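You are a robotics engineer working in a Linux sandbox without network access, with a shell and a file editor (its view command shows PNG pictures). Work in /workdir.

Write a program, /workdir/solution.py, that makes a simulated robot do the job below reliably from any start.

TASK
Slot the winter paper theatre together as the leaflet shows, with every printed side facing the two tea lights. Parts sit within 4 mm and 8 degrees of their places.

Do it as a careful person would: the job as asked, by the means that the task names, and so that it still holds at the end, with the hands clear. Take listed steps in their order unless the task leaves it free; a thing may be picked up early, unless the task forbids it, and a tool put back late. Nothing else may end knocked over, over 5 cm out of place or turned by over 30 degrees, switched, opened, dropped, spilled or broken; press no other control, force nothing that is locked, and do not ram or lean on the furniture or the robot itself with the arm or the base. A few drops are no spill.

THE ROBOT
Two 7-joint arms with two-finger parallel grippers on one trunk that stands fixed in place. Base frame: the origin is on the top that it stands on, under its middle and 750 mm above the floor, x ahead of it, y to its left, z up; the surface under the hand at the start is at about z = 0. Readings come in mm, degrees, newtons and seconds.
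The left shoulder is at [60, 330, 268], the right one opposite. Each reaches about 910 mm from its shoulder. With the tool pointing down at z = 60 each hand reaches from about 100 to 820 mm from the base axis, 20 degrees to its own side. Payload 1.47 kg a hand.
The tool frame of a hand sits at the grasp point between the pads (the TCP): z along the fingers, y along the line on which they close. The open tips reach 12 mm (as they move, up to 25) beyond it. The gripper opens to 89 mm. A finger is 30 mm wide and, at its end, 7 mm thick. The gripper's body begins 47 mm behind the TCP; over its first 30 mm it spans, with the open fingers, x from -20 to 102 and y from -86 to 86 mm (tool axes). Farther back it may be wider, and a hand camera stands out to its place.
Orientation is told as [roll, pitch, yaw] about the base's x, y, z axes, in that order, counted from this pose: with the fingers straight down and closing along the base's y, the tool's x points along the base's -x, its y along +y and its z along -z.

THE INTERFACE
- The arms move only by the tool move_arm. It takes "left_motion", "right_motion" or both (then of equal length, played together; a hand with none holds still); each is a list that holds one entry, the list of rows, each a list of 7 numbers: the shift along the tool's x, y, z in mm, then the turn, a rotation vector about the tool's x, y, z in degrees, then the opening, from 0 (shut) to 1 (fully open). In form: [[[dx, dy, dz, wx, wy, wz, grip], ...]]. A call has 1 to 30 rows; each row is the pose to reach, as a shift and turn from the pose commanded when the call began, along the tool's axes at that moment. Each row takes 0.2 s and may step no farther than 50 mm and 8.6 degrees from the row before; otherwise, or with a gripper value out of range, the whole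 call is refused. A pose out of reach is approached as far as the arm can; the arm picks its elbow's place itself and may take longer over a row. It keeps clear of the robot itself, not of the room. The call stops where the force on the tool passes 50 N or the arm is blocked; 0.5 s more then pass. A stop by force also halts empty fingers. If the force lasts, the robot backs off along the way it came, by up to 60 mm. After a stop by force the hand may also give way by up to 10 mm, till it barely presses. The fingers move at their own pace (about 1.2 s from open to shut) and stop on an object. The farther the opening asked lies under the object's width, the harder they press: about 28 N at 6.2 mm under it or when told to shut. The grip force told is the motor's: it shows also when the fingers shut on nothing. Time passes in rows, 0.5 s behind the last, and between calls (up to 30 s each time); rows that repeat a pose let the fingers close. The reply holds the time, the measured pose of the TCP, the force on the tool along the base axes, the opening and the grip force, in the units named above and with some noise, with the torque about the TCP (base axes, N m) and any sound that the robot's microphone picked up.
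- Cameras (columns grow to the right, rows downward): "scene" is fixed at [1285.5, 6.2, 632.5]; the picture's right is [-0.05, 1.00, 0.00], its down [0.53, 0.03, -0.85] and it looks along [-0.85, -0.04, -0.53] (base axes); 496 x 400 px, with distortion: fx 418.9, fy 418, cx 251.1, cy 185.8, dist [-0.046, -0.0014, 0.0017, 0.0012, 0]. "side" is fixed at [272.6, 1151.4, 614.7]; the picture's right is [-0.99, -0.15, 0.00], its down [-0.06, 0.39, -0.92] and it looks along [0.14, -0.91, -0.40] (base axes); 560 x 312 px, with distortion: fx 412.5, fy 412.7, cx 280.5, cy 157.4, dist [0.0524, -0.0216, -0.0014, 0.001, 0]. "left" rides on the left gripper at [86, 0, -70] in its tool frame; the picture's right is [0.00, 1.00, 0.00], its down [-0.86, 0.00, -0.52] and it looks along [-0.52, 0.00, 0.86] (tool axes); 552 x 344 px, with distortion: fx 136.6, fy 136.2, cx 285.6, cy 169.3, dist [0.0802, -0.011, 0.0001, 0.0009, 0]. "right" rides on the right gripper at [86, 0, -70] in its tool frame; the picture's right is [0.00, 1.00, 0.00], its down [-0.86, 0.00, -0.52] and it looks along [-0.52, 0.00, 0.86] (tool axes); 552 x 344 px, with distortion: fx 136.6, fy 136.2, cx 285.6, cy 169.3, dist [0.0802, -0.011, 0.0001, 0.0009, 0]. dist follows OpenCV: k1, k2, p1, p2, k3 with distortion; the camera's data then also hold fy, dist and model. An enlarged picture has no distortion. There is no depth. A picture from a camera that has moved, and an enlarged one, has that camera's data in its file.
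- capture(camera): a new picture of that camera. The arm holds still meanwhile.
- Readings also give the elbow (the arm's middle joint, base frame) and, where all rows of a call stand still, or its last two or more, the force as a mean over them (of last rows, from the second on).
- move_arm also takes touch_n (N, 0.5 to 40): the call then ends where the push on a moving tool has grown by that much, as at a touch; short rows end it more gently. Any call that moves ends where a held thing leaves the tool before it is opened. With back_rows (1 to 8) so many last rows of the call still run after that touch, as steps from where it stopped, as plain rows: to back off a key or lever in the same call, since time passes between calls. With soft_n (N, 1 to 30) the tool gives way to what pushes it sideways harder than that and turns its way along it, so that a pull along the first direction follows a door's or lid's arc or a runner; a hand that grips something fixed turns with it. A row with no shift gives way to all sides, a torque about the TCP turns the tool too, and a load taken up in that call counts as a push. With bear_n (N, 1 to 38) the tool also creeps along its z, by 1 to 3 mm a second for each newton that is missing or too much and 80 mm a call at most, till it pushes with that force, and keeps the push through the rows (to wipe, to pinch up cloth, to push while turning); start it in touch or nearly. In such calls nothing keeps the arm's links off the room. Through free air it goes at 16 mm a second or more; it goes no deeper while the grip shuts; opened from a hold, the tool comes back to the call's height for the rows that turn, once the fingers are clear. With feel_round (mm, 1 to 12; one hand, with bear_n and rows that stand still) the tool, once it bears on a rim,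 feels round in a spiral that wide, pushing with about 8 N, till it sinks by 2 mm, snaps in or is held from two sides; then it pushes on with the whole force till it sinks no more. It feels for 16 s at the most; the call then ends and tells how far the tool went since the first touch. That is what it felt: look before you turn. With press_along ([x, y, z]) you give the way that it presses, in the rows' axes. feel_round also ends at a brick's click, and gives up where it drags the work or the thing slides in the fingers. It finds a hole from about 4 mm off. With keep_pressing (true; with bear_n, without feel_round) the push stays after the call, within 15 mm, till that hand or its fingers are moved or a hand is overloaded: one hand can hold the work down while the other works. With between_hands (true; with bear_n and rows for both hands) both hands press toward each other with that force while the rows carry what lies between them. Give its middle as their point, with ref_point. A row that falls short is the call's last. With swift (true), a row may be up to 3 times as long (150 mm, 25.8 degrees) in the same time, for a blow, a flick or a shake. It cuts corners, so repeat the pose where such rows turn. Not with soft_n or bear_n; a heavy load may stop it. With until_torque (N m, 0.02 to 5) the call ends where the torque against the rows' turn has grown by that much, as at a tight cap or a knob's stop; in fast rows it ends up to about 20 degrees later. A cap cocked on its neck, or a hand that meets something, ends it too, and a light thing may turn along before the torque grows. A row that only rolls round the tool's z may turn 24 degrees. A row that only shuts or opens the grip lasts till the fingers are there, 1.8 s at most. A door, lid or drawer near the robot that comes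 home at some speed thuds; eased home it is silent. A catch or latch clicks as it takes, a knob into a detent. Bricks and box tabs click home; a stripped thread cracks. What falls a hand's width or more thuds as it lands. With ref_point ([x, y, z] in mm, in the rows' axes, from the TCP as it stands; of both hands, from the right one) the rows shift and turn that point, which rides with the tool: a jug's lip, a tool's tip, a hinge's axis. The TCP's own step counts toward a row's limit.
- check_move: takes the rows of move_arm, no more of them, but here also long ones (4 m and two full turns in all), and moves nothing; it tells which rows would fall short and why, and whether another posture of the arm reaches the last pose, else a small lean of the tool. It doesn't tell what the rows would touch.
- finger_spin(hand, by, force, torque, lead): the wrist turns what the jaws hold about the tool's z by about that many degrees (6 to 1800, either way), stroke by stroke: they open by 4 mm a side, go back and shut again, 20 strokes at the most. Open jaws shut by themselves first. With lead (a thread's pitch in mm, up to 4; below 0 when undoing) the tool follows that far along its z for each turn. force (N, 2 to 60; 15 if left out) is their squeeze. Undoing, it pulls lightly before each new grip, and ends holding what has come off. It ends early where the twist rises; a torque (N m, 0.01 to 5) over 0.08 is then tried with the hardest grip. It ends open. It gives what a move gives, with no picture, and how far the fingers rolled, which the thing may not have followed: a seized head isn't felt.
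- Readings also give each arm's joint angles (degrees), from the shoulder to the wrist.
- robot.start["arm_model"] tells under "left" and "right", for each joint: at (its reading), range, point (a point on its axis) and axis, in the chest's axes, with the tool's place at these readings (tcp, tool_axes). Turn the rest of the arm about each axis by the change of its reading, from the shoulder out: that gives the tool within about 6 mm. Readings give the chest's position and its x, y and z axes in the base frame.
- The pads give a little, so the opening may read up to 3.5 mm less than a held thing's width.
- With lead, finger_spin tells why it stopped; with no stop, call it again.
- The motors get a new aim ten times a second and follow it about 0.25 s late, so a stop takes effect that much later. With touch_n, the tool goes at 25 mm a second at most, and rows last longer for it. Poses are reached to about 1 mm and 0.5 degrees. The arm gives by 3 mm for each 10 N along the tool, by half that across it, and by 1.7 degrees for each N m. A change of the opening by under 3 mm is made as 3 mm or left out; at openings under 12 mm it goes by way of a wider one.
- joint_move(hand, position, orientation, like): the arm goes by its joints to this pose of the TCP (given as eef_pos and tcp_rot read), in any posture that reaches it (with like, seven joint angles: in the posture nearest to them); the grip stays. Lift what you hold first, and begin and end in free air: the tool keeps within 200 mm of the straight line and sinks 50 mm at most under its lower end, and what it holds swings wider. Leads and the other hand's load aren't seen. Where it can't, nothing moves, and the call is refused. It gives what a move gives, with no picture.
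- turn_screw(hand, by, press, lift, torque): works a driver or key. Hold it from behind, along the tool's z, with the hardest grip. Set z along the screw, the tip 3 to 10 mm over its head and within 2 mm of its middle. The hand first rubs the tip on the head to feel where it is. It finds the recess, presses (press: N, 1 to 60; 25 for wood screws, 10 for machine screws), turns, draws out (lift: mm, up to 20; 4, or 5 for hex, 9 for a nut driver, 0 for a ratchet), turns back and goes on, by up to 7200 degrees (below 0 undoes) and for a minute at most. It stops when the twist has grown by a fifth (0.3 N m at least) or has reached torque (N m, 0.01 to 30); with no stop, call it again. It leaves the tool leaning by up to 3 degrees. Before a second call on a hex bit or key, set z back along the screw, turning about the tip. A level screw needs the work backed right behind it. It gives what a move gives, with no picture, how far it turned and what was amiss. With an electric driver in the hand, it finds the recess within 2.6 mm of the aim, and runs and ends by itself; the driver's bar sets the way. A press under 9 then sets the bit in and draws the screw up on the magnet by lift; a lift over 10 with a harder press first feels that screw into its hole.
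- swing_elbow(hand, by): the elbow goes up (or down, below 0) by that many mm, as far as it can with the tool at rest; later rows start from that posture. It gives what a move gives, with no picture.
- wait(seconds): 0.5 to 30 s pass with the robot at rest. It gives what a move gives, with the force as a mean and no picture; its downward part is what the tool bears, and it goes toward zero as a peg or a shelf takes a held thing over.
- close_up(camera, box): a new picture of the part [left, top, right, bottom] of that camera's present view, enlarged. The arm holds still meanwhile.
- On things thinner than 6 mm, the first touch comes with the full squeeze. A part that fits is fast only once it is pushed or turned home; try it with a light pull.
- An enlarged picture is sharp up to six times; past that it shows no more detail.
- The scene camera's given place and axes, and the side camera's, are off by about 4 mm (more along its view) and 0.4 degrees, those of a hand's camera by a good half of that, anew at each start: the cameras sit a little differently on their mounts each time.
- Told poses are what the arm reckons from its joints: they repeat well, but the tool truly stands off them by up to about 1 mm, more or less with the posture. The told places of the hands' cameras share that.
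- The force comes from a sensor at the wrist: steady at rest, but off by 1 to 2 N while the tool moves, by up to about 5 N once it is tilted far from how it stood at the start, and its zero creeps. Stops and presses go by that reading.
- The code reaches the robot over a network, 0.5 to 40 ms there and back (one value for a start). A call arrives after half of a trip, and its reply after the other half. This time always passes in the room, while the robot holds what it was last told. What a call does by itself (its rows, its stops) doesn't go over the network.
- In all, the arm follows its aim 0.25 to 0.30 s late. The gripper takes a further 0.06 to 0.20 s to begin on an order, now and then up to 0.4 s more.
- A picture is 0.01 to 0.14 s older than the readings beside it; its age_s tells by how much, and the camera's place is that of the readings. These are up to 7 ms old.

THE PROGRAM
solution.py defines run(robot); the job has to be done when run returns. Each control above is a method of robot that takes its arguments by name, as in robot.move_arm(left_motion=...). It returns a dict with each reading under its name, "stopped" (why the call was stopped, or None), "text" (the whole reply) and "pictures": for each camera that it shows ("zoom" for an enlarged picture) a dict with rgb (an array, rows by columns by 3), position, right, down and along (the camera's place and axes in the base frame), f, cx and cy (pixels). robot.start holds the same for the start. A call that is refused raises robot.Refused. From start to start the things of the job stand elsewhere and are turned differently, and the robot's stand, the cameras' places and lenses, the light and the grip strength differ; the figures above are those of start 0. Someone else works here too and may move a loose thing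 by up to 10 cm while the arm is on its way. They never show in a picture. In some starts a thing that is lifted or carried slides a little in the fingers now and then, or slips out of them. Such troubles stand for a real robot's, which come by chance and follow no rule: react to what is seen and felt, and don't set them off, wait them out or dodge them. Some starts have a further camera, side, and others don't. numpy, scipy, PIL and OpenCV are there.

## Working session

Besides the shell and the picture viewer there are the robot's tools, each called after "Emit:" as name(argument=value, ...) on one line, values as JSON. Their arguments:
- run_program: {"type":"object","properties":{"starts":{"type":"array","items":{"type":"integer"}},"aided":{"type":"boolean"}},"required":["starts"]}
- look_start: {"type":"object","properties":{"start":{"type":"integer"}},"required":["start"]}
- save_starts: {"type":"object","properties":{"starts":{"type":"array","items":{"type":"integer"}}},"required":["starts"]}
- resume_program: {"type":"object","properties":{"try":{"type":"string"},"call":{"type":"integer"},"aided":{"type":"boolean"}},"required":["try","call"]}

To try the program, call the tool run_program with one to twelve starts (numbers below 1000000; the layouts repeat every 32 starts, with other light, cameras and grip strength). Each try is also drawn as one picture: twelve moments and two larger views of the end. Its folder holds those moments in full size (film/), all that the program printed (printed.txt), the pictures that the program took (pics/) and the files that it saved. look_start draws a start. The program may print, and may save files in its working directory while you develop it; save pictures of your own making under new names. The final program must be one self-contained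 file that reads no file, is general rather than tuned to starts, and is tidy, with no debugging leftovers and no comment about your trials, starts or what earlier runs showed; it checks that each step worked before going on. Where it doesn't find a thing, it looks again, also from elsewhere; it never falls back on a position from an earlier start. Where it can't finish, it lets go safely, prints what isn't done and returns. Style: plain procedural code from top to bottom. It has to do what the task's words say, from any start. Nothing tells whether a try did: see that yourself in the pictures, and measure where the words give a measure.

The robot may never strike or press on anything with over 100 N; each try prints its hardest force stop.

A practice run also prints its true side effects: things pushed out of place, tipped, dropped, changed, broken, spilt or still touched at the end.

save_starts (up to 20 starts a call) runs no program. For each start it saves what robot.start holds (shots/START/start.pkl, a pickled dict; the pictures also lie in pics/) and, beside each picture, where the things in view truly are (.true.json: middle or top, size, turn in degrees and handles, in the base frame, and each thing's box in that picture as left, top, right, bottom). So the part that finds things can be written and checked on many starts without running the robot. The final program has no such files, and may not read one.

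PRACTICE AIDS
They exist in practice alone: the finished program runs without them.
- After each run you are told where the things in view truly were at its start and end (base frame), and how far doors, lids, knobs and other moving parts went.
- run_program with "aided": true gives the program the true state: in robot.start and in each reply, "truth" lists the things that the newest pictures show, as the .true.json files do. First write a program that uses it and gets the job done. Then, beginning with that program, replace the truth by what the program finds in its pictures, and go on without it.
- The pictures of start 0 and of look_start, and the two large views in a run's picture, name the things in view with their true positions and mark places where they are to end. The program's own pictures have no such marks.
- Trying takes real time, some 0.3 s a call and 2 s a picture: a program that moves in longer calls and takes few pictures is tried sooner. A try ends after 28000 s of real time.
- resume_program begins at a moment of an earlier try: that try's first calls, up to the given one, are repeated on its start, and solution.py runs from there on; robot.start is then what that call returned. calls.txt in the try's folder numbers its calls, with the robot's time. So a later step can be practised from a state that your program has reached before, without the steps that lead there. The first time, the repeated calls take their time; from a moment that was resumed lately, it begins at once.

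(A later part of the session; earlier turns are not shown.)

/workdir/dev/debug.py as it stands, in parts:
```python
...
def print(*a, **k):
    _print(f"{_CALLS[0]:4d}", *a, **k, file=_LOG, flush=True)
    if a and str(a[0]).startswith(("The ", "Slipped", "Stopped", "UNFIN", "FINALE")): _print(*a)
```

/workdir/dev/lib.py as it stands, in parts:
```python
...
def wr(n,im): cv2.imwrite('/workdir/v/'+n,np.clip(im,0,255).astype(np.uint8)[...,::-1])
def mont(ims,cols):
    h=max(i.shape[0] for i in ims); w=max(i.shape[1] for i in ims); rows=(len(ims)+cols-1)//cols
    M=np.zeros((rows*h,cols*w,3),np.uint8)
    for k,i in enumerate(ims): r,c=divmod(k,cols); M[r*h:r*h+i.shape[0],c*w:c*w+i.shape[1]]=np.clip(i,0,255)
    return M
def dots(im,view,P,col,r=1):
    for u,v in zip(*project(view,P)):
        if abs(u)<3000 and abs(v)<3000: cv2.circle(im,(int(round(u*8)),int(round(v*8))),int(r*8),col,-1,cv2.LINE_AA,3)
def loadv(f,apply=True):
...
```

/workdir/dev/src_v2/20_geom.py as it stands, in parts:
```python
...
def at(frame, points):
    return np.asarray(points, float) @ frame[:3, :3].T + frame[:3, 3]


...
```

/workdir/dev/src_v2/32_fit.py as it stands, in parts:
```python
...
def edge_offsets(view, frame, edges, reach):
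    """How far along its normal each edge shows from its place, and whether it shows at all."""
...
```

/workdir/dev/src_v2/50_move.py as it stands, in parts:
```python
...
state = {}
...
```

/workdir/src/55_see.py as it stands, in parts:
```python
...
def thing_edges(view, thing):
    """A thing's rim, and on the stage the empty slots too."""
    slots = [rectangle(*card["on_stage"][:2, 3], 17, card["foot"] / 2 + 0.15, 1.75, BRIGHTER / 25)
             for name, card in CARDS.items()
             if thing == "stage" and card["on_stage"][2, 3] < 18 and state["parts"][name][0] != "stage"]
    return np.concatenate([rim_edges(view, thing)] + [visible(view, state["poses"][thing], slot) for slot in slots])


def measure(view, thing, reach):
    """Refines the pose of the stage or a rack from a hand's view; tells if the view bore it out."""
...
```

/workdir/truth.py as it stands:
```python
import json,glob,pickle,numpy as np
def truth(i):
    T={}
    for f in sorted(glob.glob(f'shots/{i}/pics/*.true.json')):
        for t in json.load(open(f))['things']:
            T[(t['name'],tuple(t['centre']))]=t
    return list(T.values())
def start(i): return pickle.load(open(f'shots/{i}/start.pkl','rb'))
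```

```bash
cd /workdir && cat src/64_recover.py; cat dev/debug.py; cat dev/t4.py dev/t7.py
```

```text
# ---------------------------------------------------------------- a card that has slid in the fingers or fallen

def meet(name, poses):
    """Brings the held card and the other hand together in free air, that hand at one of these poses in the card's
    frame, the tools leaning toward each other; tells which pose it is, or None."""
    hand, held = state["parts"][name]
    places = grid((320, 420, 520), span(250, 125), (200, 280), (-30, 0, 30), (0, -25), (-20, 0, 20))
    to_trays = [norm(places[:, :2] - at(state["poses"][rack], [*tray[:2], 0])[:2], axis=1) for rack, tray in TRAYS.items()]
    to_stage = norm(places[:, :2] - state["poses"]["stage"][:2, 3], axis=1)
    costs = (places[:, 2] + norm(places[:, 3:], axis=1) + np.maximum(np.min(to_trays, 0), 70) - np.minimum(to_stage, 200)) / 10
    for number, far in enumerate(poses):
        ways = {hand: held[2, :3], other(hand): far[:3, 2]}
        half = np.arccos(np.clip(ways[hand] @ far[:3, 2], -1, 1)) / 2
        turn, _ = Rotation.align_vectors([[0, side * np.sin(half), -np.cos(half)] for side in (-1, 1)],
                                         [ways[each] for each in HANDS])
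        centred = twist([0, 0, 0, *turn.as_rotvec(degrees=True)]) @ pose(z=-CARDS[name]["height"] / 2)
        frames = np.array([pose(*place) @ centred for place in places])
        rooms = np.minimum(comfort(hand, raised(frames @ inv(held), -25), grip_width(hand)),
                           comfort(other(hand), raised(frames @ far, -25), 20))
        rooms = np.minimum(rooms, [box_gap(part_boxes(name, frame), standing_boxes() + fixed_boxes()) for frame in frames])
        for best in np.argsort(costs - np.minimum(rooms, 45))[:3]:
            print("   meet", number, places[best], round(rooms[best]))  # debug
            if rooms[best] > 20 and bring(hand, frames[best] @ inv(held)) and travel(other(hand), frames[best] @ far):
                return number
    return None


def squared_by(pads, frame, pinched):
    """The pose of a card that is pinched edge to edge, turned so that the pads close along its faces."""
    normal = pads[:3, :3].T @ frame[:3, 1] * pinched
    return pads @ twist([0, 0, 0, *np.degrees(np.cross(normal, normal * [1, 0, 1]))]) @ inv(pads) @ frame


def measure_held(name):
    """Corrects how the card lies in the fingers. The other hand's camera shows that, with the hand's own where the
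    card is pinched by its edges. The jaws leave it free to swing round the pads, and to have been mistaken for its
    other side."""
    hand, before = state["parts"][name][0], state["parts"][name]
    pinched, pads = grip_width(hand) > 6, tool_pose(hand) @ pose(z=15)
    views = [look(each, surroundings(name)) for each in (HANDS if pinched else [other(hand)])]
    frames = [pads @ pose(pitch=swing) @ inv(pads) @ part_pose(name) for swing in span(36, 4)]
    squared = np.r_[0, 0, 0, np.cross([0, 1, 0], before[1][1, :3])]
    free = np.eye(6) - np.outer(squared, squared) if pinched else ALONG_PADS
    for margin, size in ((14, 9), (4, 2.5)):
        sightings = [held_sighting(view, name, margin) for view in views]
        frames = [squared_by(pads, refit(sightings, name, frames, size, free), pinched)] * 6
        state["parts"][name] = (hand, inv(tool_pose(hand)) @ frames[0])
    turned = refit(sightings, name, flipped(name, np.array(frames[:1]))[1:].repeat(2, 0), 2.5, ALONG_PADS)
    supports = [support_for(sightings, name, frame) + 0.3 * max(print_match(sightings, name, frame[None])[0], 0)
                for frame in (frames[0], turned)]
    print("   held", untwist(inv(tool_pose(hand) @ before[1]) @ frames[0]).round(1), np.round(supports, 2)); show(sightings, name, frames[0], "held", before=before)  # debug
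    if supports[1] > supports[0] + 0.025:
        state["parts"][name] = (hand, inv(tool_pose(hand)) @ turned)
    if max(supports) < SURE:
        state["parts"][name] = before


def inspect(name):
    """Has the other hand's camera look at the held card along the line on which the fingers close, from behind."""
    hand, held = state["parts"][name]
    turn = inv(held)
    turn[:3, 3] = 0, 0, CARDS[name]["height"] / 2
    poses = [turn @ pose(roll=side) @ pose(yaw=roll) @ pose(-60, 0, -110) for side in (-90, 90) for roll in (0, 180, 90, -90)]
    set_grip(other(hand), 20)
    if meet(name, [each for each in poses if each[1, 2] < 0.7]) is not None:
        measure_held(name)


def room_beside(grasps, holding, width):
    """The room that a hand has to take a card in each of these grasps, beside the one that holds it."""
    boxes = hand_boxes(holding, width + 6)
    return np.array([3 * min(box_gap(hand_boxes(grasp @ pose(z=-back), 18), boxes) for back in (0, 40)) - 8
                     for grasp in grasps])


def room_above(name, holding, width):
    """The room that a grasp leaves for the other hand to take the card from above."""
    ways = grid((CARDS[name]["grip"], CARDS[name]["height"] - 10), (0, 180), (-30, 0, 30))
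    rooms = room_beside([finger_pose(0, *way, 3) for way in ways], holding, width)
    return (np.minimum(rooms, 24) - 8 * (ways[:, 0] != ways[0, 0]) - np.abs(ways[:, 2]) / 6).max()


def times_tried(grasp, tried):
    return sum(norm((grasp - each)[:3, 3]) < 12 for each in tried)


def hand_over(name, tried):
    """Passes the card to the other hand: so that it can set it down, or else so that it can pass it back."""
    giver, held = state["parts"][name]
    taker, (grasps, costs), pinched = other(giver), face_grasps(name), grip_width(giver) > 6
    rooms, leans = room_beside(grasps, inv(held), grip_width(giver)), np.array([lean_of(grasp) for grasp in grasps])
    costs = costs + [4 * times_tried(grasp, tried) for grasp in grasps]
    usable = np.flatnonzero((rooms > 0) & (leans < 35))
    scores = best_carry(name, [taker], grasps[usable], (costs + leans / 3)[usable], rooms[None, usable, None])[1][0] if len(usable) else [0]
    if max(scores) <= 0:
        usable = np.flatnonzero((rooms > 0) & (leans < 125))
        usable = np.union1d(usable[np.argsort(costs[usable])[:60]], np.flatnonzero((rooms > 0) & (costs < 5) & (CARDS[name]["width"] < 60))).astype(int)
        scores = np.array([min(rooms[i], room_above(name, grasps[i], 3)) - 2 * costs[i] for i in usable])
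    grasps = grasps[usable[np.argsort(-np.array(scores))[:6]]]
    set_grip(taker, 18)
    number = meet(name, grasps @ pose(z=-55))
    if number is None:
        raise Unfinished(f"the {name} cannot be passed to the other hand")
    grasp = grasps[number]
    print("   hand over", giver, "to", taker, untwist(grasp @ DOWN).round(), -np.sort(-np.array(scores))[:6].round())  # debug
    if pinched:
        measure_held(name)
    target = pose(*-tool_pose(giver)[:3, 2] * pinched) @ part_pose(name) @ grasp
    if norm(untwist(inv(tool_pose(taker)) @ target)[3:]) > 30:
        return
    glide(taker, target @ pose(z=-55), 5)
    if not glide(taker, target, 3, touch_n=3):
        with suppress(Dropped):
            set_grip(taker, 0)
    print("   taken", grip_width(taker), state["reading"][taker + "_wrist_force"])  # debug
    if holds(taker) and grip_width(taker) < 5:
        note_held(name, taker, grasp)
    else:
        tried.append(grasp)
    leaving = other(state["parts"][name][0])
    set_grip(leaving, grip_width(leaving) + 11)
    glide(leaving, tool_pose(leaving) @ pose(z=-60), 8)
    inspect(name)


def settled(name, frame):
    """The card's pose, laid flat on the ground if it is nearly so."""
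    middle, up = at(frame, [0, 0, CARDS[name]["height"] / 2]), frame[:3, 1] * np.sign(frame[2, 1])
    if up[2] < np.cos(np.radians(3)) or abs(middle[2] - 1.5 - ground_under(middle)) > 2:
        return frame
    level = twist([*middle[:2], ground_under(middle) + 1.5, *np.degrees(np.cross(up, [0, 0, 1]))])
    return level @ pose(*-middle) @ frame


def search_card(name):
    """Looks for a card round where it was last, wider and wider, and notes where it is; the sightings that show it."""
    spot = middle_of(name)
    places = resting_places(name) + [("stage", CARDS[name]["on_stage"] @ turn) for turn in turns_of(name)]
    seats = np.array([state["poses"][support] @ local for support, local in places])
    for turn, reach in ((0, 130), (60, 200), (30, 320)):
        sightings = [sighting(view, name) for view in views_from_all_sides(spot, reach, turn)]
        frame = find_card(sightings, name, spot, reach, seats)
        print("   found", name, untwist(frame).round(), round(support_for(sightings, name, frame), 2), len(sightings)); show(sightings, name, frame, "found")  # debug
        if support_for(sightings, name, frame) > SURE:
            misses = np.array([untwist(inv(seat) @ frame) for seat in seats])
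            seated = (norm(misses[:, :3], axis=1) < 2.5) & (norm(misses[:, 3:], axis=1) < 7)
            set_loose(name, settled(name, frame))
            if seated.any():
                state["parts"][name] = places[seated.argmax()]
            return sightings
    raise Unfinished(f"the {name} cannot be found")


def loose_grasps(name):
    """The ways to pick up a loose card: each as the grasp, the width held, the opening to come with, and a cost."""
    ways = [(grasp, 3, opening, cost + min(lean_of(grasp), 45) / 8 + (opening < 16) * 3)
            for grasp, cost in zip(*face_grasps(name)) for opening in (16, 10)]
    for rank, (x, z, angle, width) in enumerate(PINCHES[name]):
        middle = pose(x, 0, z, pitch=-angle)
        for roll, yaw, tilt in grid((-90, 90), (-90, 90), (0, -15, 15)):
            grasp = middle @ pose(roll=roll) @ finger_pose(0, -1.5, yaw, tilt, width)
            lowest = at(grasp, grid([10 * np.sign(grasp[1, 0] * grasp[1, 2])], [1.5 - width / 2, width / 2 - 1.5], [24]))
            ways += [(grasp, width, width + spare, 8 + rank / 2 + abs(tilt) / 4 + cost)
                     for spare, cost in (((24, 0), (18, 3)) if name == "night sky" else ((10, 0), (6, 3)))
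                     if not tilt or depth_inside(name, lowest).min() > 0]
    return ways


def drag(name):
    """Slides a card that lies hemmed in to where there is more room, with the finger tips on its face; tells if
    there is such a place."""
    frame, middle = part_pose(name), middle_of(name)
    rim = at(frame, card_edges(name, 1, 80)[0])
    floor = ground_under(rim[rim[:, 2].argmin()])
    walls = [each for each in standing_boxes(name) + low_boxes() + fixed_boxes() if top_of(each) > floor + 1]
    ways = np.concatenate([ring(length, 0, 24) for length in (20, 35, 50, 70, 95)])
    gaps = distances_to(walls, rim * [1, 1, 0] + [0, 0, floor + 1.5] + ways[:, None, None] * np.linspace(0, 1, 9)[:, None, None])
    touching = (gaps.min(3) < 0.5).sum(2)
    rooms = np.minimum((gaps[:, -1] - [40 * (top_of(each) > floor + 55) for each in walls]).min(2), 24)
    scores = rooms.min(1) + rooms.mean(1) - norm(ways, axis=1) / 10 - (norm(middle + ways, axis=1) - norm(middle)) / 12
    scores[(touching.max(1) > touching[:, 0]) | [ground_under(middle + way) != floor for way in ways]] = -999
    spots = card_edges(name, 8, 80)[2]
    spot = at(frame, spots[(np.minimum(depth_inside(name, spots), 8) - norm(spots - spots.mean(0), axis=1) / 20).argmax()])
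    tools = [pose(*spot, yaw) @ finger_pose(0, 1.5, 0, tilt, 0) for yaw in range(0, 360, 30) for tilt in (0, -15, 15)]
    for way in ways[np.argsort(-scores)[:4]] if scores.max() > -999 else []:
        rooms = np.array([np.minimum(*(comfort(hand, pose(*way * share) @ tools, 0, 80, name=name) for share in (0, 1)))
                          for hand in HANDS])
        hand, best = np.unravel_index((np.minimum(rooms, 30) - [0, 6, 6] * 12).argmax(), rooms.shape)
        print("   drag", name, way.round(), scores.max().round(), HANDS[hand], best, rooms.max().round())  # debug
        if rooms[hand, best] > 0 and bring(HANDS[hand], raised(tools[best], 90)):
            hand = HANDS[hand]
            set_grip(hand, 0)
            if not glide(hand, raised(tools[best], 7), 5, touch_n=4):
                glide(hand, raised(tools[best], -5), 0.8, touch_n=2)
                glide(hand, pose(*way) @ tool_pose(hand), 4, bear_n=3, press_along=(-tool_pose(hand)[2, :3]).tolist())
            lift(hand, 90)
            note_lost(name)
            return True
    return False


def pick_up(name, sightings, tried):
    """Picks up a loose card by its faces or, where it lies flat, by its edges, and not where it has been tried."""
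    frame, options = part_pose(name), []
    ways = [way for way in loose_grasps(name) if (frame @ way[0])[2, 2] < -0.4]
    tools = np.array([frame @ grasp @ pose(z=-3 * (width > 3)) for grasp, width, _, _ in ways])
    held_widths, openings = np.array([way[1:3] for way in ways]).T
    for hand in HANDS:
        rooms = np.min([comfort(hand, tools @ pose(z=-back), widths, rise, part_boxes(name, frame), name)
                        for back, widths, rise in ((0, openings, 80), (45, openings, 80), (0, held_widths, 0))], 0)
        options += [(min(room, 16) + min(room, 90) / 100 - way[3] - 8 * times_tried(way[0], tried), hand, way)
                    for room, way in zip(rooms, ways) if room > 0]
    options = [(merit + (12 if lean_of(way[0]) < 35 else max(room_above(name, *way[:2]), -4) / 2), hand, way)
               for merit, hand, way in sorted(options, key=lambda option: -option[0])[:80]]
    merit, hand, way = max(options, key=lambda option: option[0], default=(-99, None, None))
    if merit < -6 and drag(name):
        return
    if not options:
        raise Unfinished(f"the {name} lies where no hand can take it")
    grasp, width, opening, _ = way
    print("   pick up", name, hand, round(merit), "of", len(options), untwist(grasp).round(), width, opening)  # debug
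    tried.append(grasp)
    set_grip(hand, opening)
    before = frame @ grasp @ pose(z=-45)
    if bring(hand, raised(before, 80)) and not glide(hand, before, 5, touch_n=4):
        sightings = sightings + [sighting(look(hand, surroundings(name)), name)]
        set_loose(name, settled(name, refit(sightings, name, [frame] * 10, 2)))
        print("   close", untwist(inv(frame) @ part_pose(name)).round(1), round(support_for(sightings[-1:], name, part_pose(name)), 2)); show(sightings[-1:], name, part_pose(name), "close")  # debug
        target = part_pose(name) @ grasp
        glide(hand, target @ pose(z=-45), 5)
        if not glide(hand, target @ pose(z=-7), 4, touch_n=3):
            glide(hand, target @ pose(z=5 * (width > 3)), 0.6, touch_n=2)
        print("   reached", untwist(inv(target) @ tool_pose(hand)).round(1))  # debug
        if (inv(target) @ tool_pose(hand))[2, 3] > -4:
            set_grip(hand, 0, max(tip_reach(width) - tip_reach(opening), 0))
            print("   shut", grip_width(hand))  # debug
            if holds(hand) and abs(grip_width(hand) - width) < 5:
                note_held(name, hand, grasp)
                lift(hand, 120)
                if width == 3:
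                    inspect(name)
                return
        set_grip(hand, opening)
        glide(hand, target @ pose(z=-45), 5)
    lift(hand, 80)
    note_lost(name)


import pickle as _pk, time as _time
np.set_printoptions(precision=2, suppress=True, linewidth=200)
_OFF = {"deer": np.array([-2, 0, 0]), "fox": np.array([3.3, 0, 0]), "sleigh": np.array([1.3, 0, 0])}
_N = [0]; _call = call; _CALLS = [0]; _TRUTH = {}
_NAMES = {"cottage": "cottage", "deer": "deer", "fox": "fox", "snowman": "snowman", "sleigh": "sleigh", "night sky": "night sky", "hill": "hill", "forest": "forest", "icicles": "icicle", "curtain": "curtain", "first comb": "comb", "second comb": "comb", "moon crest": "moon", "star crest": "star", "first tea light": "light", "second tea light": "light"}
def call(control, **a):
    _CALLS[0] += 1
    r = _call(control, **a)
    if r.get("stopped") and "as much as was asked" not in str(r["stopped"]): print("   STOP", control, r["stopped"])
    if r.get("sound") or "sound" in r.get("text", ""): print("   SOUND", [l for l in r["text"].splitlines() if "sound" in l])
    if "truth" in r: _TRUTH["last"] = r["truth"]
    return r
def draw(view, frame, edges, tag=""):
    im = np.clip(view["rgb"], 0, 255).astype(np.uint8).copy()
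    for u, v in zip(*project(view, at(frame, edges[:, 0]))):
        if abs(u) < 3000 and abs(v) < 3000: cv2.circle(im, (int(round(u * 8)), int(round(v * 8))), 5, (255, 0, 0), -1, cv2.LINE_AA, 3)
    cv2.imwrite(f"fit{_CALLS[0]:04d}{tag}.jpg", im[..., ::-1])
def tell(hand, name, tag):
    if "truth" not in state["robot"].start and not _TRUTH: return
    F = part_pose(name); h = 35 if name in LIGHTS else CARDS[name]["height"]; c = at(F, [0, 0, h / 2])
    view = look("scene", at(F, grid([-90, 90], [-90, 90], [-20, h + 30])))
    if tag in ("near", "stuck", "lifted"): keep(f"{name}_scene_{tag}", view, hand=hand, name=name)
    L = [t for t in _TRUTH.get("last", []) if _NAMES[name] in t["name"]]
    if not L: print("   [", tag, "not in truth ] w", grip_width(hand), "call", _CALLS[0]); return
    t = min(L, key=lambda t: norm(t["centre"] - c))
    print("   [", tag, at(inv(F), t["centre"]).round(1) - [0, 0, h / 2] - _OFF.get(name, 0), "yaw", round((t["yaw"] - yaw_of(F) + 180) % 360 - 180), "tilt", t["tilt"], "] w", grip_width(hand), "call", _CALLS[0])
def checkpoint(name):
    print("==", name, "call", _CALLS[0], "t", state["reading"]["clock"])
    _pk.dump({k: v for k, v in state.items() if k not in ("robot", "reading")} | {"cameras": {k: {**v, "rgb": v["rgb"].astype(np.uint8)[..., :1] * 0} for k, v in state["cameras"].items()}}, open(f"state_{name.replace(' ', '_')}.pkl", "wb"))

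def _stage_truth():
    look("scene", at(state["poses"]["stage"], grid([-110, 110], [-110, 110], [0, 170])))
    T = _TRUTH.get("last", []); s = [t for t in T if "stage" in t["name"]]
    if not s: return {}
    F = pose(*s[0]["centre"][:2], 0, yaw_of(state["poses"]["stage"])); out = {}
    for n in PARTS:
        if state["parts"].get(n, ("",))[0] in ("stage",) + HANDS:
            c = at(PARTS[n]["on_stage"], [0, 0, (35 if n in LIGHTS else CARDS[n]["height"]) / 2]); L = [t for t in T if _NAMES[n] in t["name"]]
            if L:
                t = min(L, key=lambda t: norm(at(inv(F), t["centre"]) - c)); out[n] = (at(inv(F), t["centre"]) - c - _OFF.get(n, 0), t["tilt"], (t["yaw"] - s[0]["yaw"] + 180) % 360 - 180)
    return out
def leans():
    if not _TRUTH: return
    print("   leans", " ".join(f"{n.replace(' ', '')[:6]}:{d[1]:.1f}/{t}" for n, (d, t, _) in _stage_truth().items() if n in list(PARTS)[4:13]))
def finale():
    if not _TRUTH: return
    T = _stage_truth(); bad = {n: (d.round(1).tolist(), t, y) for n, (d, t, y) in T.items() if n != "moon crest" and (norm(d) > 2.5 or t > 3 or (n in CARDS and n not in COMBS and abs(y) > 3))}
    print("FINALE t", state["reading"]["clock"], "calls", _CALLS[0], "seen", len(T), "worst", round(max([norm(d) for d, _, _ in T.values()], default=0), 1), "odd", bad, _FAILS,)
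_PICS = []
def keep(tag, view, **more):
    _pk.dump(dict(tag=tag, view={**view, "rgb": cv2.imencode(".png", view["rgb"].astype(np.uint8))[1]}, state={k: state[k] for k in ("poses", "parts", "openings", "corrections")}, reading={k: v for k, v in state["reading"].items() if k not in ("pictures", "truth")}, truth=_TRUTH.get("last"), **more), open(f"v{_CALLS[0]:04d}_{tag.replace(' ', '_')}.pkl", "wb"))
def own(hand, name, tag):
    F = part_pose(name); w = 22 if name in LIGHTS else CARDS[name]["width"] / 2; h = 35 if name in LIGHTS else CARDS[name]["height"]
    keep(f"{name}_{tag}", look(hand, at(F, grid([-w - 8, w + 8], [-10, 10], [-10, h]))), hand=hand, name=name)
_measure = measure
def measure(view, thing, reach):
    keep("m_" + thing, view); return _measure(view, thing, reach)

_FAILS = []
def soft_install(name):
    try: install(name)
    except Unfinished as e:
        print("UNFINISHED", e); _FAILS.append(str(e)); let_go()
        if state["parts"][name][0] == name or "cannot be found" in str(e) and name in str(e): return
        if "no hand" not in str(e): raise
def overlay(v, name, F, im=None, size=330):
    im = (v["rgb"] if im is None else im); c = at(F, [0, 0, CARDS[name]["height"] / 2]); u, w = [float(a[0]) for a in project(v, c[None])]
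    r = (max(CARDS[name]["width"], CARDS[name]["height"]) * .62 + 15) * v["f"] / at(inv(v["pose"]), c)[2]; s = size / 2 / r
    M = np.array([[s, 0, size / 2 - u * s], [0, s, size / 2 - w * s]]); out = cv2.warpAffine(np.clip(im, 0, 255).astype(np.uint8), M, (size, size), flags=cv2.INTER_CUBIC)
    for C in SHAPES[name]:
        P = np.c_[project(v, at(F, np.insert(C, 1, 0, 1)))]; cv2.polylines(out, [np.int32((P @ M[:, :2].T + M[:, 2]) * 8)], True, (255, 0, 255) if facing(v, F[None])[0] > 0 else (0, 255, 0), 1, cv2.LINE_AA, 3)
    return out
def show(sightings, name, F, tag, **more):
    cv2.imwrite(f"s{_CALLS[0]:04d}_{tag}_{name.replace(' ', '_')}.jpg", np.vstack([np.hstack([overlay(v, name, F, im(v)) for v in sightings]) for im in (lambda v: None, lambda v: 255 * v["map"][..., [0, 0, 0]])])[..., ::-1])
    _pk.dump(dict(name=name, frame=F, **more, views=[{k: (cv2.imencode(".png", x.astype(np.uint8))[1] if k == "rgb" else x.astype(np.float16) if k in ("map", "green") else x) for k, x in v.items()} for v in sightings], state={k: state[k] for k in ("poses", "parts", "openings", "corrections")}, reading={k: v for k, v in state["reading"].items() if k not in ("pictures", "truth")}, truth=_TRUTH.get("last")), open(f"s{_CALLS[0]:04d}_{tag}_{name.replace(' ', '_')}.pkl", "wb"))
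_print = print; _LOG = open("log.txt", "w"); _T0 = _time.time()
def print(*a, **k):
    _print(f"{_CALLS[0]:4d}", *a, **k, file=_LOG, flush=True)
    if a and str(a[0]).startswith(("The ", "Slipped", "Stopped", "UNFIN", "FINALE")): _print(*a)
exec(open('dev/lib.py').read())
LF=pickle.load(open('dev/LF.pkl','rb'))
def setup(i):
    s=start(i); T=tru(i)
    state.update(reading=s,openings=dict.fromkeys(HANDS,20),poses={'nowhere':pose(z=-999),**{k:T[k] for k in('stage','figure rack','panel rack')}},parts={n:(c['rack'],c['in_rack']) for n,c in CARDS.items()},arms={h:{"chest":np.array(s["chest position"],float),'swivel':0,**{k:np.array(v,float) for k,v in s["arm_model"][h].items()}} for h in HANDS})
    state['poses']['leaflet']=LF[i]; swivel_elbows()
    for n,l in zip(LIGHTS,T['lights']): set_loose(n,pose(*l[:2],5*(l[2]>3)))
def table():
    out=[]
    for n in PARTS:
        grasps,costs=usual_grasps(n); taking=rooms_at(n,state['parts'][n],HANDS,grasps,True); pl,T=best_carry(n,HANDS,grasps,costs,taking); h=HANDS[T.max(1).argmax()]
        out.append(f"{h[0] if pl[0]=='stage' else h[0].upper()}{T.max():2.0f}")
        state['parts'][n]=('stage',PARTS[n]['on_stage'])
    return ' '.join(out)
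if __name__=='__main__':
  for i in map(int,sys.argv[1:]) if sys.argv[1:] else range(20):
    setup(i); S=state['poses']['stage']; print(f'{i:2}',table(),[a['swivel'] for a in state['arms'].values()],'stage in leaflet',diff(LF[i],S).round(),flush=True)
exec(open('dev/t4.py').read().replace("__name__=='__main__'","0"))
class Stop(Exception): pass
def set_grip(*a): raise Stop
for i in map(int,sys.argv[1:]):
    setup(i); t=time.time(); print(i,state['poses']['stage'][:2,3].round(),round(yaw_of(state['poses']['stage'])))
    try: shift_stage()
    except Stop: pass
    print('   t',round(time.time()-t),flush=True)
```

```bash
cd /workdir && cp -r src dev/src_v3 && (timeout 550 python dev/t4.py 0 1 2 3 4 5 6 7 8 9 > /tmp/t4a.txt 2>&1 &  timeout 550 python dev/t4.py 10 11 12 13 14 15 16 17 18 19 > /tmp/t4b.txt 2>&1; wait); cat /tmp/t4a.txt /tmp/t4b.txt
```

```text
 0 l28 l22 l25 l22 r22 r14 r21 r11 r18 r28 r27 l28 l25 r23 l28 L14 [0, 35] stage in leaflet [ -22. -238. -111.]
 1 l29 l28 l29 l29 r28 r29 r29 r29 r29 r29 r28 l28 l28 l27 l28 L14 [35, 35] stage in leaflet [  17. -251. -103.]
 2 l28 l25 l25 l22 r25 r19 r25 r12 r22 r28 r28 l27 l25 r27 l27 l21 [0, 35] stage in leaflet [   7. -161.   84.]
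 3 l29 l29 l29 l29 r29 r29 r29 r29 r29 r29 r29 l28 l28 L 5 l 9 l 9 [35, 35] stage in leaflet [ -16. -172.  176.]
 4 r29 r28 r28 r28 r29 r28 r29 r28 r29 r29 r29 r28 r28 l27 l28 r28 [0, 35] stage in leaflet [   5. -239.   88.]
 5 r29 r28 r29 r28 r29 r29 r29 r28 r29 r28 r29 r28 r28 r27 r28 r27 [0, 35] stage in leaflet [  -3. -205.  136.]
 6 r28 l28 l25 l29 r28 r28 r28 r28 r28 r28 r28 l22 l28 l27 l28 l28 [0, 35] stage in leaflet [  32. -241. -160.]
 7 l29 l29 l29 l29 r29 r29 r29 r29 r29 r29 r29 l28 l28 l 8 l19 l11 [35, 35] stage in leaflet [ -61. -190.  168.]
 8 r29 l29 r29 l29 r29 r29 r29 r28 r29 r29 r29 r28 r28 l25 r24 r28 [0, 35] stage in leaflet [   1. -192. -135.]
 9 l29 r28 r29 r28 r29 r29 r29 r28 r29 r29 r29 r28 r28 r25 r25 L 5 [0, 35] stage in leaflet [ -17. -243.  -23.]
10 l29 l29 l29 l28 l28 r25 r25 r28 r29 l29 r29 l28 l28 L 0 L 1 l 6 [35, 0] stage in leaflet [  18. -155. -179.]
11 l29 l29 l29 l29 r28 r28 r28 r25 r28 r28 r28 l28 l28 l27 l28 r22 [0, 35] stage in leaflet [  59. -173.  -95.]
12 r28 r28 l29 l29 r29 r28 r29 r28 r28 r28 r28 r28 r28 l25 l28 l28 [0, 35] stage in leaflet [  11. -146.   94.]
13 l29 l29 r28 l22 r28 r28 r28 r27 r28 r28 r28 r28 r28 r20 r27 r24 [0, 35] stage in leaflet [ -32. -193.  -78.]
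14 r28 r28 r28 r27 r29 r29 r29 r28 r29 r29 r29 r28 r28 r27 r28 l28 [0, 35] stage in leaflet [ -92. -153.  101.]
15 r25 r10 r11 l14 r19 r 9 r17 r 5 r14 r25 r22 l28 r22 l20 l18 l11 [0, 35] stage in leaflet [  -5. -187. -175.]
16 l29 r28 l29 r25 r28 r28 r28 r28 r28 r28 r28 r28 r28 r20 r24 L10 [0, 35] stage in leaflet [ -33. -215.   -2.]
17 r29 r28 r29 l29 r29 r29 r29 r29 r29 r29 r29 r28 r28 l-1 r-6 r28 [0, 35] stage in leaflet [ -79. -142. -148.]
18 l29 l29 l29 l29 r29 r29 r29 r29 r29 r29 r29 l28 l28 l27 l28 l28 [35, 0] stage in leaflet [ -74. -195.   67.]
19 r29 r28 r29 r28 r29 r28 r29 r28 r29 r29 r29 r28 r28 r27 r28 l28 [0, 35] stage in leaflet [ -59. -218.   88.]
```

```bash
cd /workdir && (timeout 500 python dev/t7.py 3 7 9 10 15 16 17 0 1 2 > /tmp/t7.txt 2>&1 &) ; ls runs | tail -8; cat dev/lib.py dev/h0.py; for r in 028_start9 028_start10 028_start15 028_start17; do echo $r; grep -h "measure" runs/$r/log.txt | grep -v light | awk '{ if ($(NF-2) < 0.55) print }' | head -20; done
```

```text
026_start0
026_start8
027_start8
028_start10
028_start15
028_start17
028_start9
029_start10
import glob,re,sys,pickle,time
sys.path.insert(0,'/workdir')
exec(''.join(open(f).read() for f in sorted(glob.glob('/workdir/src/*.py'))))
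from truth import truth,start
np.set_printoptions(precision=2,suppress=True,linewidth=200)
def tru(i):
    L=truth(i); T={t['name']:t for t in L}; fr=lambda n:pose(*T[n]['centre'][:2],0,T[n]['yaw'])
    return {'stage':fr('theatre stage'),'figure rack':fr('card cottage')@pose(35,23.5),'panel rack':fr('forest panel')@pose(0,-40),'lights':[np.array(t['centre'])-[0,0,17.5] for t in L if 'light' in t['name']]}
def diff(A,B): d=inv(A)@B; return np.r_[d[:2,3],yaw_of(d)]
def wr(n,im): cv2.imwrite('/workdir/v/'+n,np.clip(im,0,255).astype(np.uint8)[...,::-1])
def mont(ims,cols):
    h=max(i.shape[0] for i in ims); w=max(i.shape[1] for i in ims); rows=(len(ims)+cols-1)//cols
    M=np.zeros((rows*h,cols*w,3),np.uint8)
    for k,i in enumerate(ims): r,c=divmod(k,cols); M[r*h:r*h+i.shape[0],c*w:c*w+i.shape[1]]=np.clip(i,0,255)
    return M
def dots(im,view,P,col,r=1):
    for u,v in zip(*project(view,P)):
        if abs(u)<3000 and abs(v)<3000: cv2.circle(im,(int(round(u*8)),int(round(v*8))),int(r*8),col,-1,cv2.LINE_AA,3)
def loadv(f,apply=True):
    d=pickle.load(open(f,'rb')); v=d['view']
    if v['rgb'].ndim<3: v['rgb']=cv2.imdecode(v['rgb'],1)
    v['rgb']=v['rgb'].astype(np.float32)
    if apply:
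        if state.get('_run')!=f.rsplit('/',1)[0]:
            g=sorted(glob.glob(f.rsplit('/',1)[0]+'/state_*.pkl'))
            if g: state.update(pickle.load(open(g[0],'rb')),_run=f.rsplit('/',1)[0])
        state.update(d['state'],reading=d['reading'])
    return d,v
def draw(*a,**k): pass
keep=tell=own=leans=show=draw
exec(open('/workdir/dev/lib.py').read())
def loads(f):
    d=pickle.load(open(f,'rb')); run=f.rsplit('/',1)[0]
    if state.get('_run')!=run: state.update(pickle.load(open(sorted(glob.glob(run+'/state_*.pkl'))[0],'rb')),_run=run)
    state.update(d['state'],reading=d['reading'])
    for v in d['views']:
        v['rgb']=cv2.imdecode(v['rgb'],1).astype(np.float32); v['map']=v['map'].astype(np.float32); v['green']=v['green'].astype(np.float32)
    return d
def overlay(v,name,F,im=None,size=330):
    im=(v['rgb'] if im is None else im); c=at(F,[0,0,CARDS[name]['height']/2]); u,w=[float(a[0]) for a in project(v,c[None])]
    r=(max(CARDS[name]['width'],CARDS[name]['height'])*.62+15)*v['f']/at(inv(v['pose']),c)[2]; s=size/2/r
    M=np.array([[s,0,size/2-u*s],[0,s,size/2-w*s]]); out=cv2.warpAffine(np.clip(im,0,255).astype(np.uint8),M,(size,size),flags=cv2.INTER_CUBIC)
    for C in SHAPES[name]:
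        P=np.c_[project(v,at(F,np.insert(C,1,0,1)))]; cv2.polylines(out,[np.int32((P@M[:,:2].T+M[:,2])*8)],True,(255,0,255) if facing(v,F[None])[0]>0 else (0,255,0),1,cv2.LINE_AA,3)
    return out
028_start9
028_start10
  69    measure stage [ 4.52 -1.36 -2.1   0.98] z -2.1 0.16 260 850
  69    measure stage [ 4.9   0.31 -1.27  1.06] z -1.28 0.36 260 850
028_start15
  27    measure stage [ 0.3  -0.72  4.03  0.03] z 4.03 0.4 260 850
  30    measure stage [ 0.68 -0.67  4.05  0.16] z 4.05 0.45 260 850
  53    measure stage [ 1.27 -1.38  0.05  0.18] z 5.33 0.46 251 841
  56    measure stage [-0.04 -2.76 -0.58  0.24] z 4.69 0.42 247 837
  59    measure stage [ 0.57 -2.53 -1.3   0.23] z 3.98 0.45 221 777
  87    measure figure rack [ 9.79  1.44  0.92 -0.14] z 0.44 0.52 210 210
 103    measure stage [11.01  5.42  0.04  0.43] z -0.04 0.0 128 498
 349    measure panel rack [-2.05  0.02 -0.17 -0.24] z 0.27 0.54 239 239
028_start17
  75    measure stage [-15.37  20.52  -0.19  -0.36] z -0.19 0.0 260 850
  75    measure panel rack [27.81 -2.56 -0.16 -0.16] z -0.01 0.36 181 181
  75    measure stage [-5.79  4.48 -0.35 -0.06] z -0.35 0.0 260 850
  75    measure panel rack [ 9.63  2.75 -0.16  0.04] z -0.01 0.48 180 180
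  75    measure stage [-5.77  3.44 -0.44 -0.1 ] z -0.44 0.0 260 850
  75    measure panel rack [ 8.45  4.3  -0.16 -0.07] z -0.01 0.49 180 180
 437    measure panel rack [-0.05  0.19  0.04 -0.03] z 0.57 0.46 216 216
 442    measure panel rack [ 0.18  0.17 -0.01 -0.09] z 0.52 0.38 226 226
 450    measure panel rack [-0.38 -0.02  0.07  0.06] z 0.44 0.43 216 216
```

```bash
cd /workdir && sed -n 1,48p runs/028_start17/log.txt | cut -c1-150; grep -n -B12 -A14 " 437 " runs/028_start17/log.txt | cut -c1-150 | head -50
```

```text
   5 leaflet [ 370. -158.] 91 0.87
   5 stage [ 522. -212.] 123 0.86
   5 figure rack [504. 102.] 89 0.66
   5 panel rack [ 568. -556.] 82 0.35
  11 leaflet [ 351. -189.] 91 0.92 0.66
  17    recognise panel rack [-54.   4.   3.] 0.55
  17    measure panel rack [-0.07 -0.22  0.15  0.19] z 0.15 0.94 296 296
  23    recognise figure rack [-18.  12.   2.] 0.74
  23    measure figure rack [-0.07 -0.31  0.1  -0.2 ] z 0.1 0.96 207 207
  28    recognise stage [-20.  22.   1.] 0.94
  28    measure stage [-0.18  0.49  0.34 -0.06] z 0.34 0.95 260 850
  34    measure stage [-2.94 -0.97 -0.87 -0.17] z -0.53 0.95 218 793
  37    measure stage [-1.25 -0.12  0.5  -0.01] z -0.03 0.98 260 850
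  40    measure stage [ 0.2   0.87 -0.49 -0.  ] z -0.52 0.97 260 850
  43    measure stage [ 0.63  0.16  0.18 -0.01] z -0.34 0.97 260 850
  46    measure stage [ 0.61 -0.58 -0.39  0.07] z -0.73 0.95 222 781
  49    measure stage [ 0.05 -0.13 -0.1  -0.03] z -0.83 0.97 203 659
  49 calibrated left [ 0.18 -0.7  -0.87 -0.1   0.09 -0.22] [0.2  0.16 0.17 0.14 0.13 0.14]
  55    measure stage [ 4.3   0.13  0.2  -0.09] z 0.2 0.97 248 836
  58    measure stage [-2.78 -3.45 -0.15 -0.05] z 0.05 0.97 248 838
  61    measure stage [-4.    1.41  0.04 -0.01] z 0.09 0.96 246 836
  64    measure stage [ 0.15  4.48 -0.27 -0.  ] z -0.18 0.95 260 850
  67    measure stage [4.39 0.75 0.49 0.  ] z 0.3 0.9 250 840
  70    measure stage [ 0.17 -0.27 -0.09 -0.02] z 0.21 0.77 219 732
  70 calibrated right [ 2.86 -2.75 -1.51 -0.04 -0.15 -0.  ] [0.18 0.15 0.11 0.16 0.17 0.2 ]
  75    measure stage [-15.37  20.52  -0.19  -0.36] z -0.19 0.0 260 850
  75    measure figure rack [16.72 -9.1  -0.1  -0.3 ] z -0.0 0.56 187 187
  75    measure panel rack [27.81 -2.56 -0.16 -0.16] z -0.01 0.36 181 181
  75 scene [ 0.03 -3.78 14.27  0.3  -0.21 -0.22] 4 0.2
  75    measure stage [-5.79  4.48 -0.35 -0.06] z -0.35 0.0 260 850
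  75    measure figure rack [-0.04 -0.1  -0.1   0.09] z -0.0 0.56 187 187
  75    measure panel rack [ 9.63  2.75 -0.16  0.04] z -0.01 0.48 180 180
  75 scene [-0.49 -2.5  13.97  0.38 -0.16 -0.14] 4 0.09
  75    measure stage [-5.77  3.44 -0.44 -0.1 ] z -0.44 0.0 260 850
  75    measure figure rack [ 0.02  0.   -0.1   0.02] z -0.0 0.56 187 187
  75    measure panel rack [ 8.45  4.3  -0.16 -0.07] z -0.01 0.49 180 180
  75 scene [-0.46 -2.21 13.33  0.41 -0.17 -0.11] 4 0.06
  79    light first tea light [659. 124.   3.] 0.61
  82    light second tea light [613.  40.   3.] 0.63
  82    ease [29. 29. 29. 29. 29. 29. 29. 29. 29. 29. 29. 29. 29. 10. -6. 28.]
  82    places [(15, np.float64(25.0), np.float64(25.0), np.float64(22.0)), (15, np.float64(36.0), np.float64(0.0), np.float64(22.0)), (12, np.float64
  82    shift stage right [ 81. -70.  38.   0.   0.  90.] 46.0 [25. 25.  0. -0.  0. 22.]
  89    measure stage [ 0.12  0.37  0.07 -0.02] z 0.07 0.94 230 630
  91    measure stage [ 0.04  0.17  0.26 -0.  ] z 0.33 0.83 160 410
  94    gripped 21.3
 102    recognise stage [ -2.   0. 180.] 0.93
 102    measure stage [-0.18 -0.16  0.36 -0.06] z 0.36 0.92 260 850
 102 == cottage call 102 t 208.4
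181- 406    meet 0 [520. 125. 200.   0.   0.   0.] 82
182- 412    held [ 0.1 -0.  -6.6  0.  -0.1 -0. ] [0.9 0.9]
183- 418    measure panel rack [ 0.05 -0.73 -0.1  -0.01] z 0.38 0.94 241 241
184- 420    measure panel rack [ 0.13  0.68  0.13 -0.04] z 0.51 0.97 211 211
185- 422    [ near [ 1.3 -0.2 -0.6] yaw 0 tilt 0 ] w 2.9 call 422
186- 424    bore 0.5
187- 424    lowered [-0.1  0.8 -0.5 -0.1  0.   0.2] short 0.5 [0.1, 1.1, 3.4]
188- 428    [ placed [ 0.4  3.5 -0.5] yaw 0 tilt 4 ] w 14.8 call 428
189- 429    leans 
190- 431    in place night sky [np.float32(-0.08), np.float32(-0.12)]
191- 431 night sky right merit 29 grasp [  0.   0. 117.   0.   0. 180.]
192- 435    measure panel rack [-0.04 -0.09  0.02 -0.07] z 0.53 0.97 287 287
193: 437    measure panel rack [-0.05  0.19  0.04 -0.03] z 0.57 0.46 216 216
194- 442    recognise panel rack [ 1.  9. -1.] 0.43
195- 442    measure panel rack [ 0.18  0.17 -0.01 -0.09] z 0.52 0.38 226 226
196- 445    recognise panel rack [3. 8. 2.] 0.44
197- 445    measure panel rack [ 0.06 -0.   -0.36 -0.08] z 0.17 0.91 248 248
198- 448    measure panel rack [ 0.3  -0.27  0.21 -0.01] z 0.37 0.9 288 288
199- 450    measure panel rack [-0.38 -0.02  0.07  0.06] z 0.44 0.43 216 216
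200- 453    gripped [ 0.3 -0.1 -0.1 -0.2 -0.4  0. ] 2.9 24.7
201- 456    [ lifted [ 0.7 -0.1 -0.7] yaw 0 tilt 0 ] w 2.9 call 456
202- 456    deliver night sky right stage [ 0. 85.] [[29.]]
203- 460    measure stage [-1.04  0.52  0.41  0.18] z 0.71 0.96 206 590
204- 462    measure stage [-0.4   0.18 -0.49 -0.06] z 0.22 0.93 229 547
205- 464    [ near [-0.3 -0.2 -1. ] yaw 0 tilt 0 ] w 2.9 call 464
206- 465    lowered [ 0.5  0.4 -0.3  0.   0.1  0.3] short 0.3 [0.3, 0.0, 0.3]
207- 469    [ placed [-0.1 -0.4 -0.2] yaw -1 tilt 0 ] w 14.8 call 469
```

```bash
cd /workdir && cat > dev/m1.py <<'E'
exec(open('/workdir/dev/lib.py').read())
ims=[]
for f in sys.argv[1:]:
    d,v=loadv(f); thing=d['tag'][2:]
    im=v['rgb'].astype(np.uint8).copy()
    e=thing_edges(v,thing); dots(im,v,at(state['poses'][thing],e[:,0]),(255,0,0),0.7)
    print(f,im.shape)
    ims.append(im)
wr('a.png',mont(ims,2))
E
ls runs/028_start17/v0075* runs/028_start10/v0069*; python dev/m1.py runs/028_start17/v0075_m_stage.pkl runs/028_start10/v0069_m_stage.pkl runs/028_start17/v0075_m_panel_rack.pkl runs/028_start17/v0075_m_figure_rack.pkl; cat /tmp/t7.txt | sed 's/np.float64//g'
```

```text
runs/028_start10/v0069_m_figure_rack.pkl
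runs/028_start10/v0069_m_panel_rack.pkl
runs/028_start10/v0069_m_stage.pkl
runs/028_start17/v0075_m_figure_rack.pkl
runs/028_start17/v0075_m_panel_rack.pkl
runs/028_start17/v0075_m_stage.pkl
runs/028_start17/v0075_m_stage.pkl (394, 496, 3)
runs/028_start10/v0069_m_stage.pkl (394, 496, 3)
runs/028_start17/v0075_m_panel_rack.pkl (394, 496, 3)
runs/028_start17/v0075_m_figure_rack.pkl (394, 496, 3)
```

View /workdir/v/a.png

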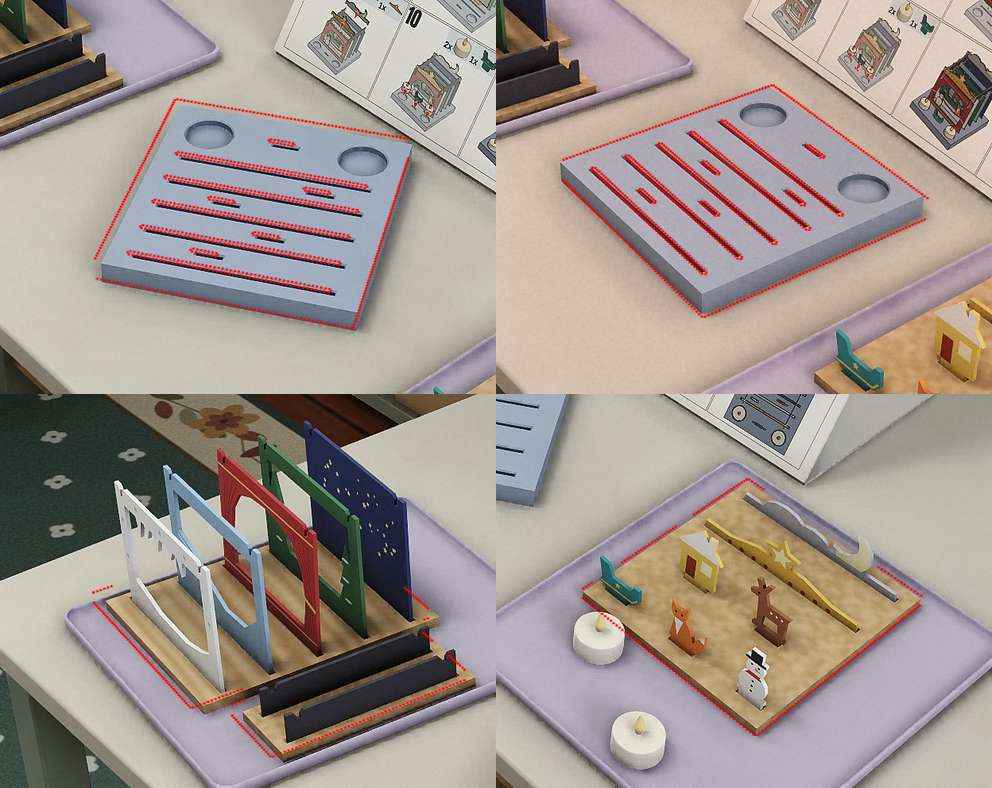

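```bash
cd /workdir && cat > dev/m2.py <<'E'
exec(open('/workdir/dev/lib.py').read())
ims=[]
def draw(view,F,e,*a):
    im=view['rgb'].astype(np.uint8).copy(); off,seen=edge_offsets(view,F,e,0.9); ok=seen&(np.abs(off)<0.7)
    dots(im,view,at(F,e[ok,0]),(0,255,0),0.7); dots(im,view,at(F,e[~ok,0]),(255,0,0),0.7); ims.append(im)
for f in sys.argv[1:]:
    d,v=loadv(f); thing=d['tag'][2:]
    measure(v,thing,12)
wr('a.png',mont(ims,2))
E
python dev/m2.py runs/028_start17/v0075_m_stage.pkl runs/028_start10/v0069_m_stage.pkl runs/028_start17/v0075_m_panel_rack.pkl runs/028_start17/v0075_m_figure_rack.pkl; cat /tmp/t7.txt | sed 's/np.float64//g'
```

```text
   measure stage [-5.77  3.44 -0.44 -0.1 ] z -0.44 0.0 260 850
   measure stage [ 4.9   0.31 -1.27  1.06] z -1.28 0.36 260 850
   measure panel rack [ 8.41  4.3  -0.15 -0.08] z -0.0 0.48 180 180
   measure figure rack [ 0.02  0.   -0.1   0.02] z -0.0 0.56 187 187
```

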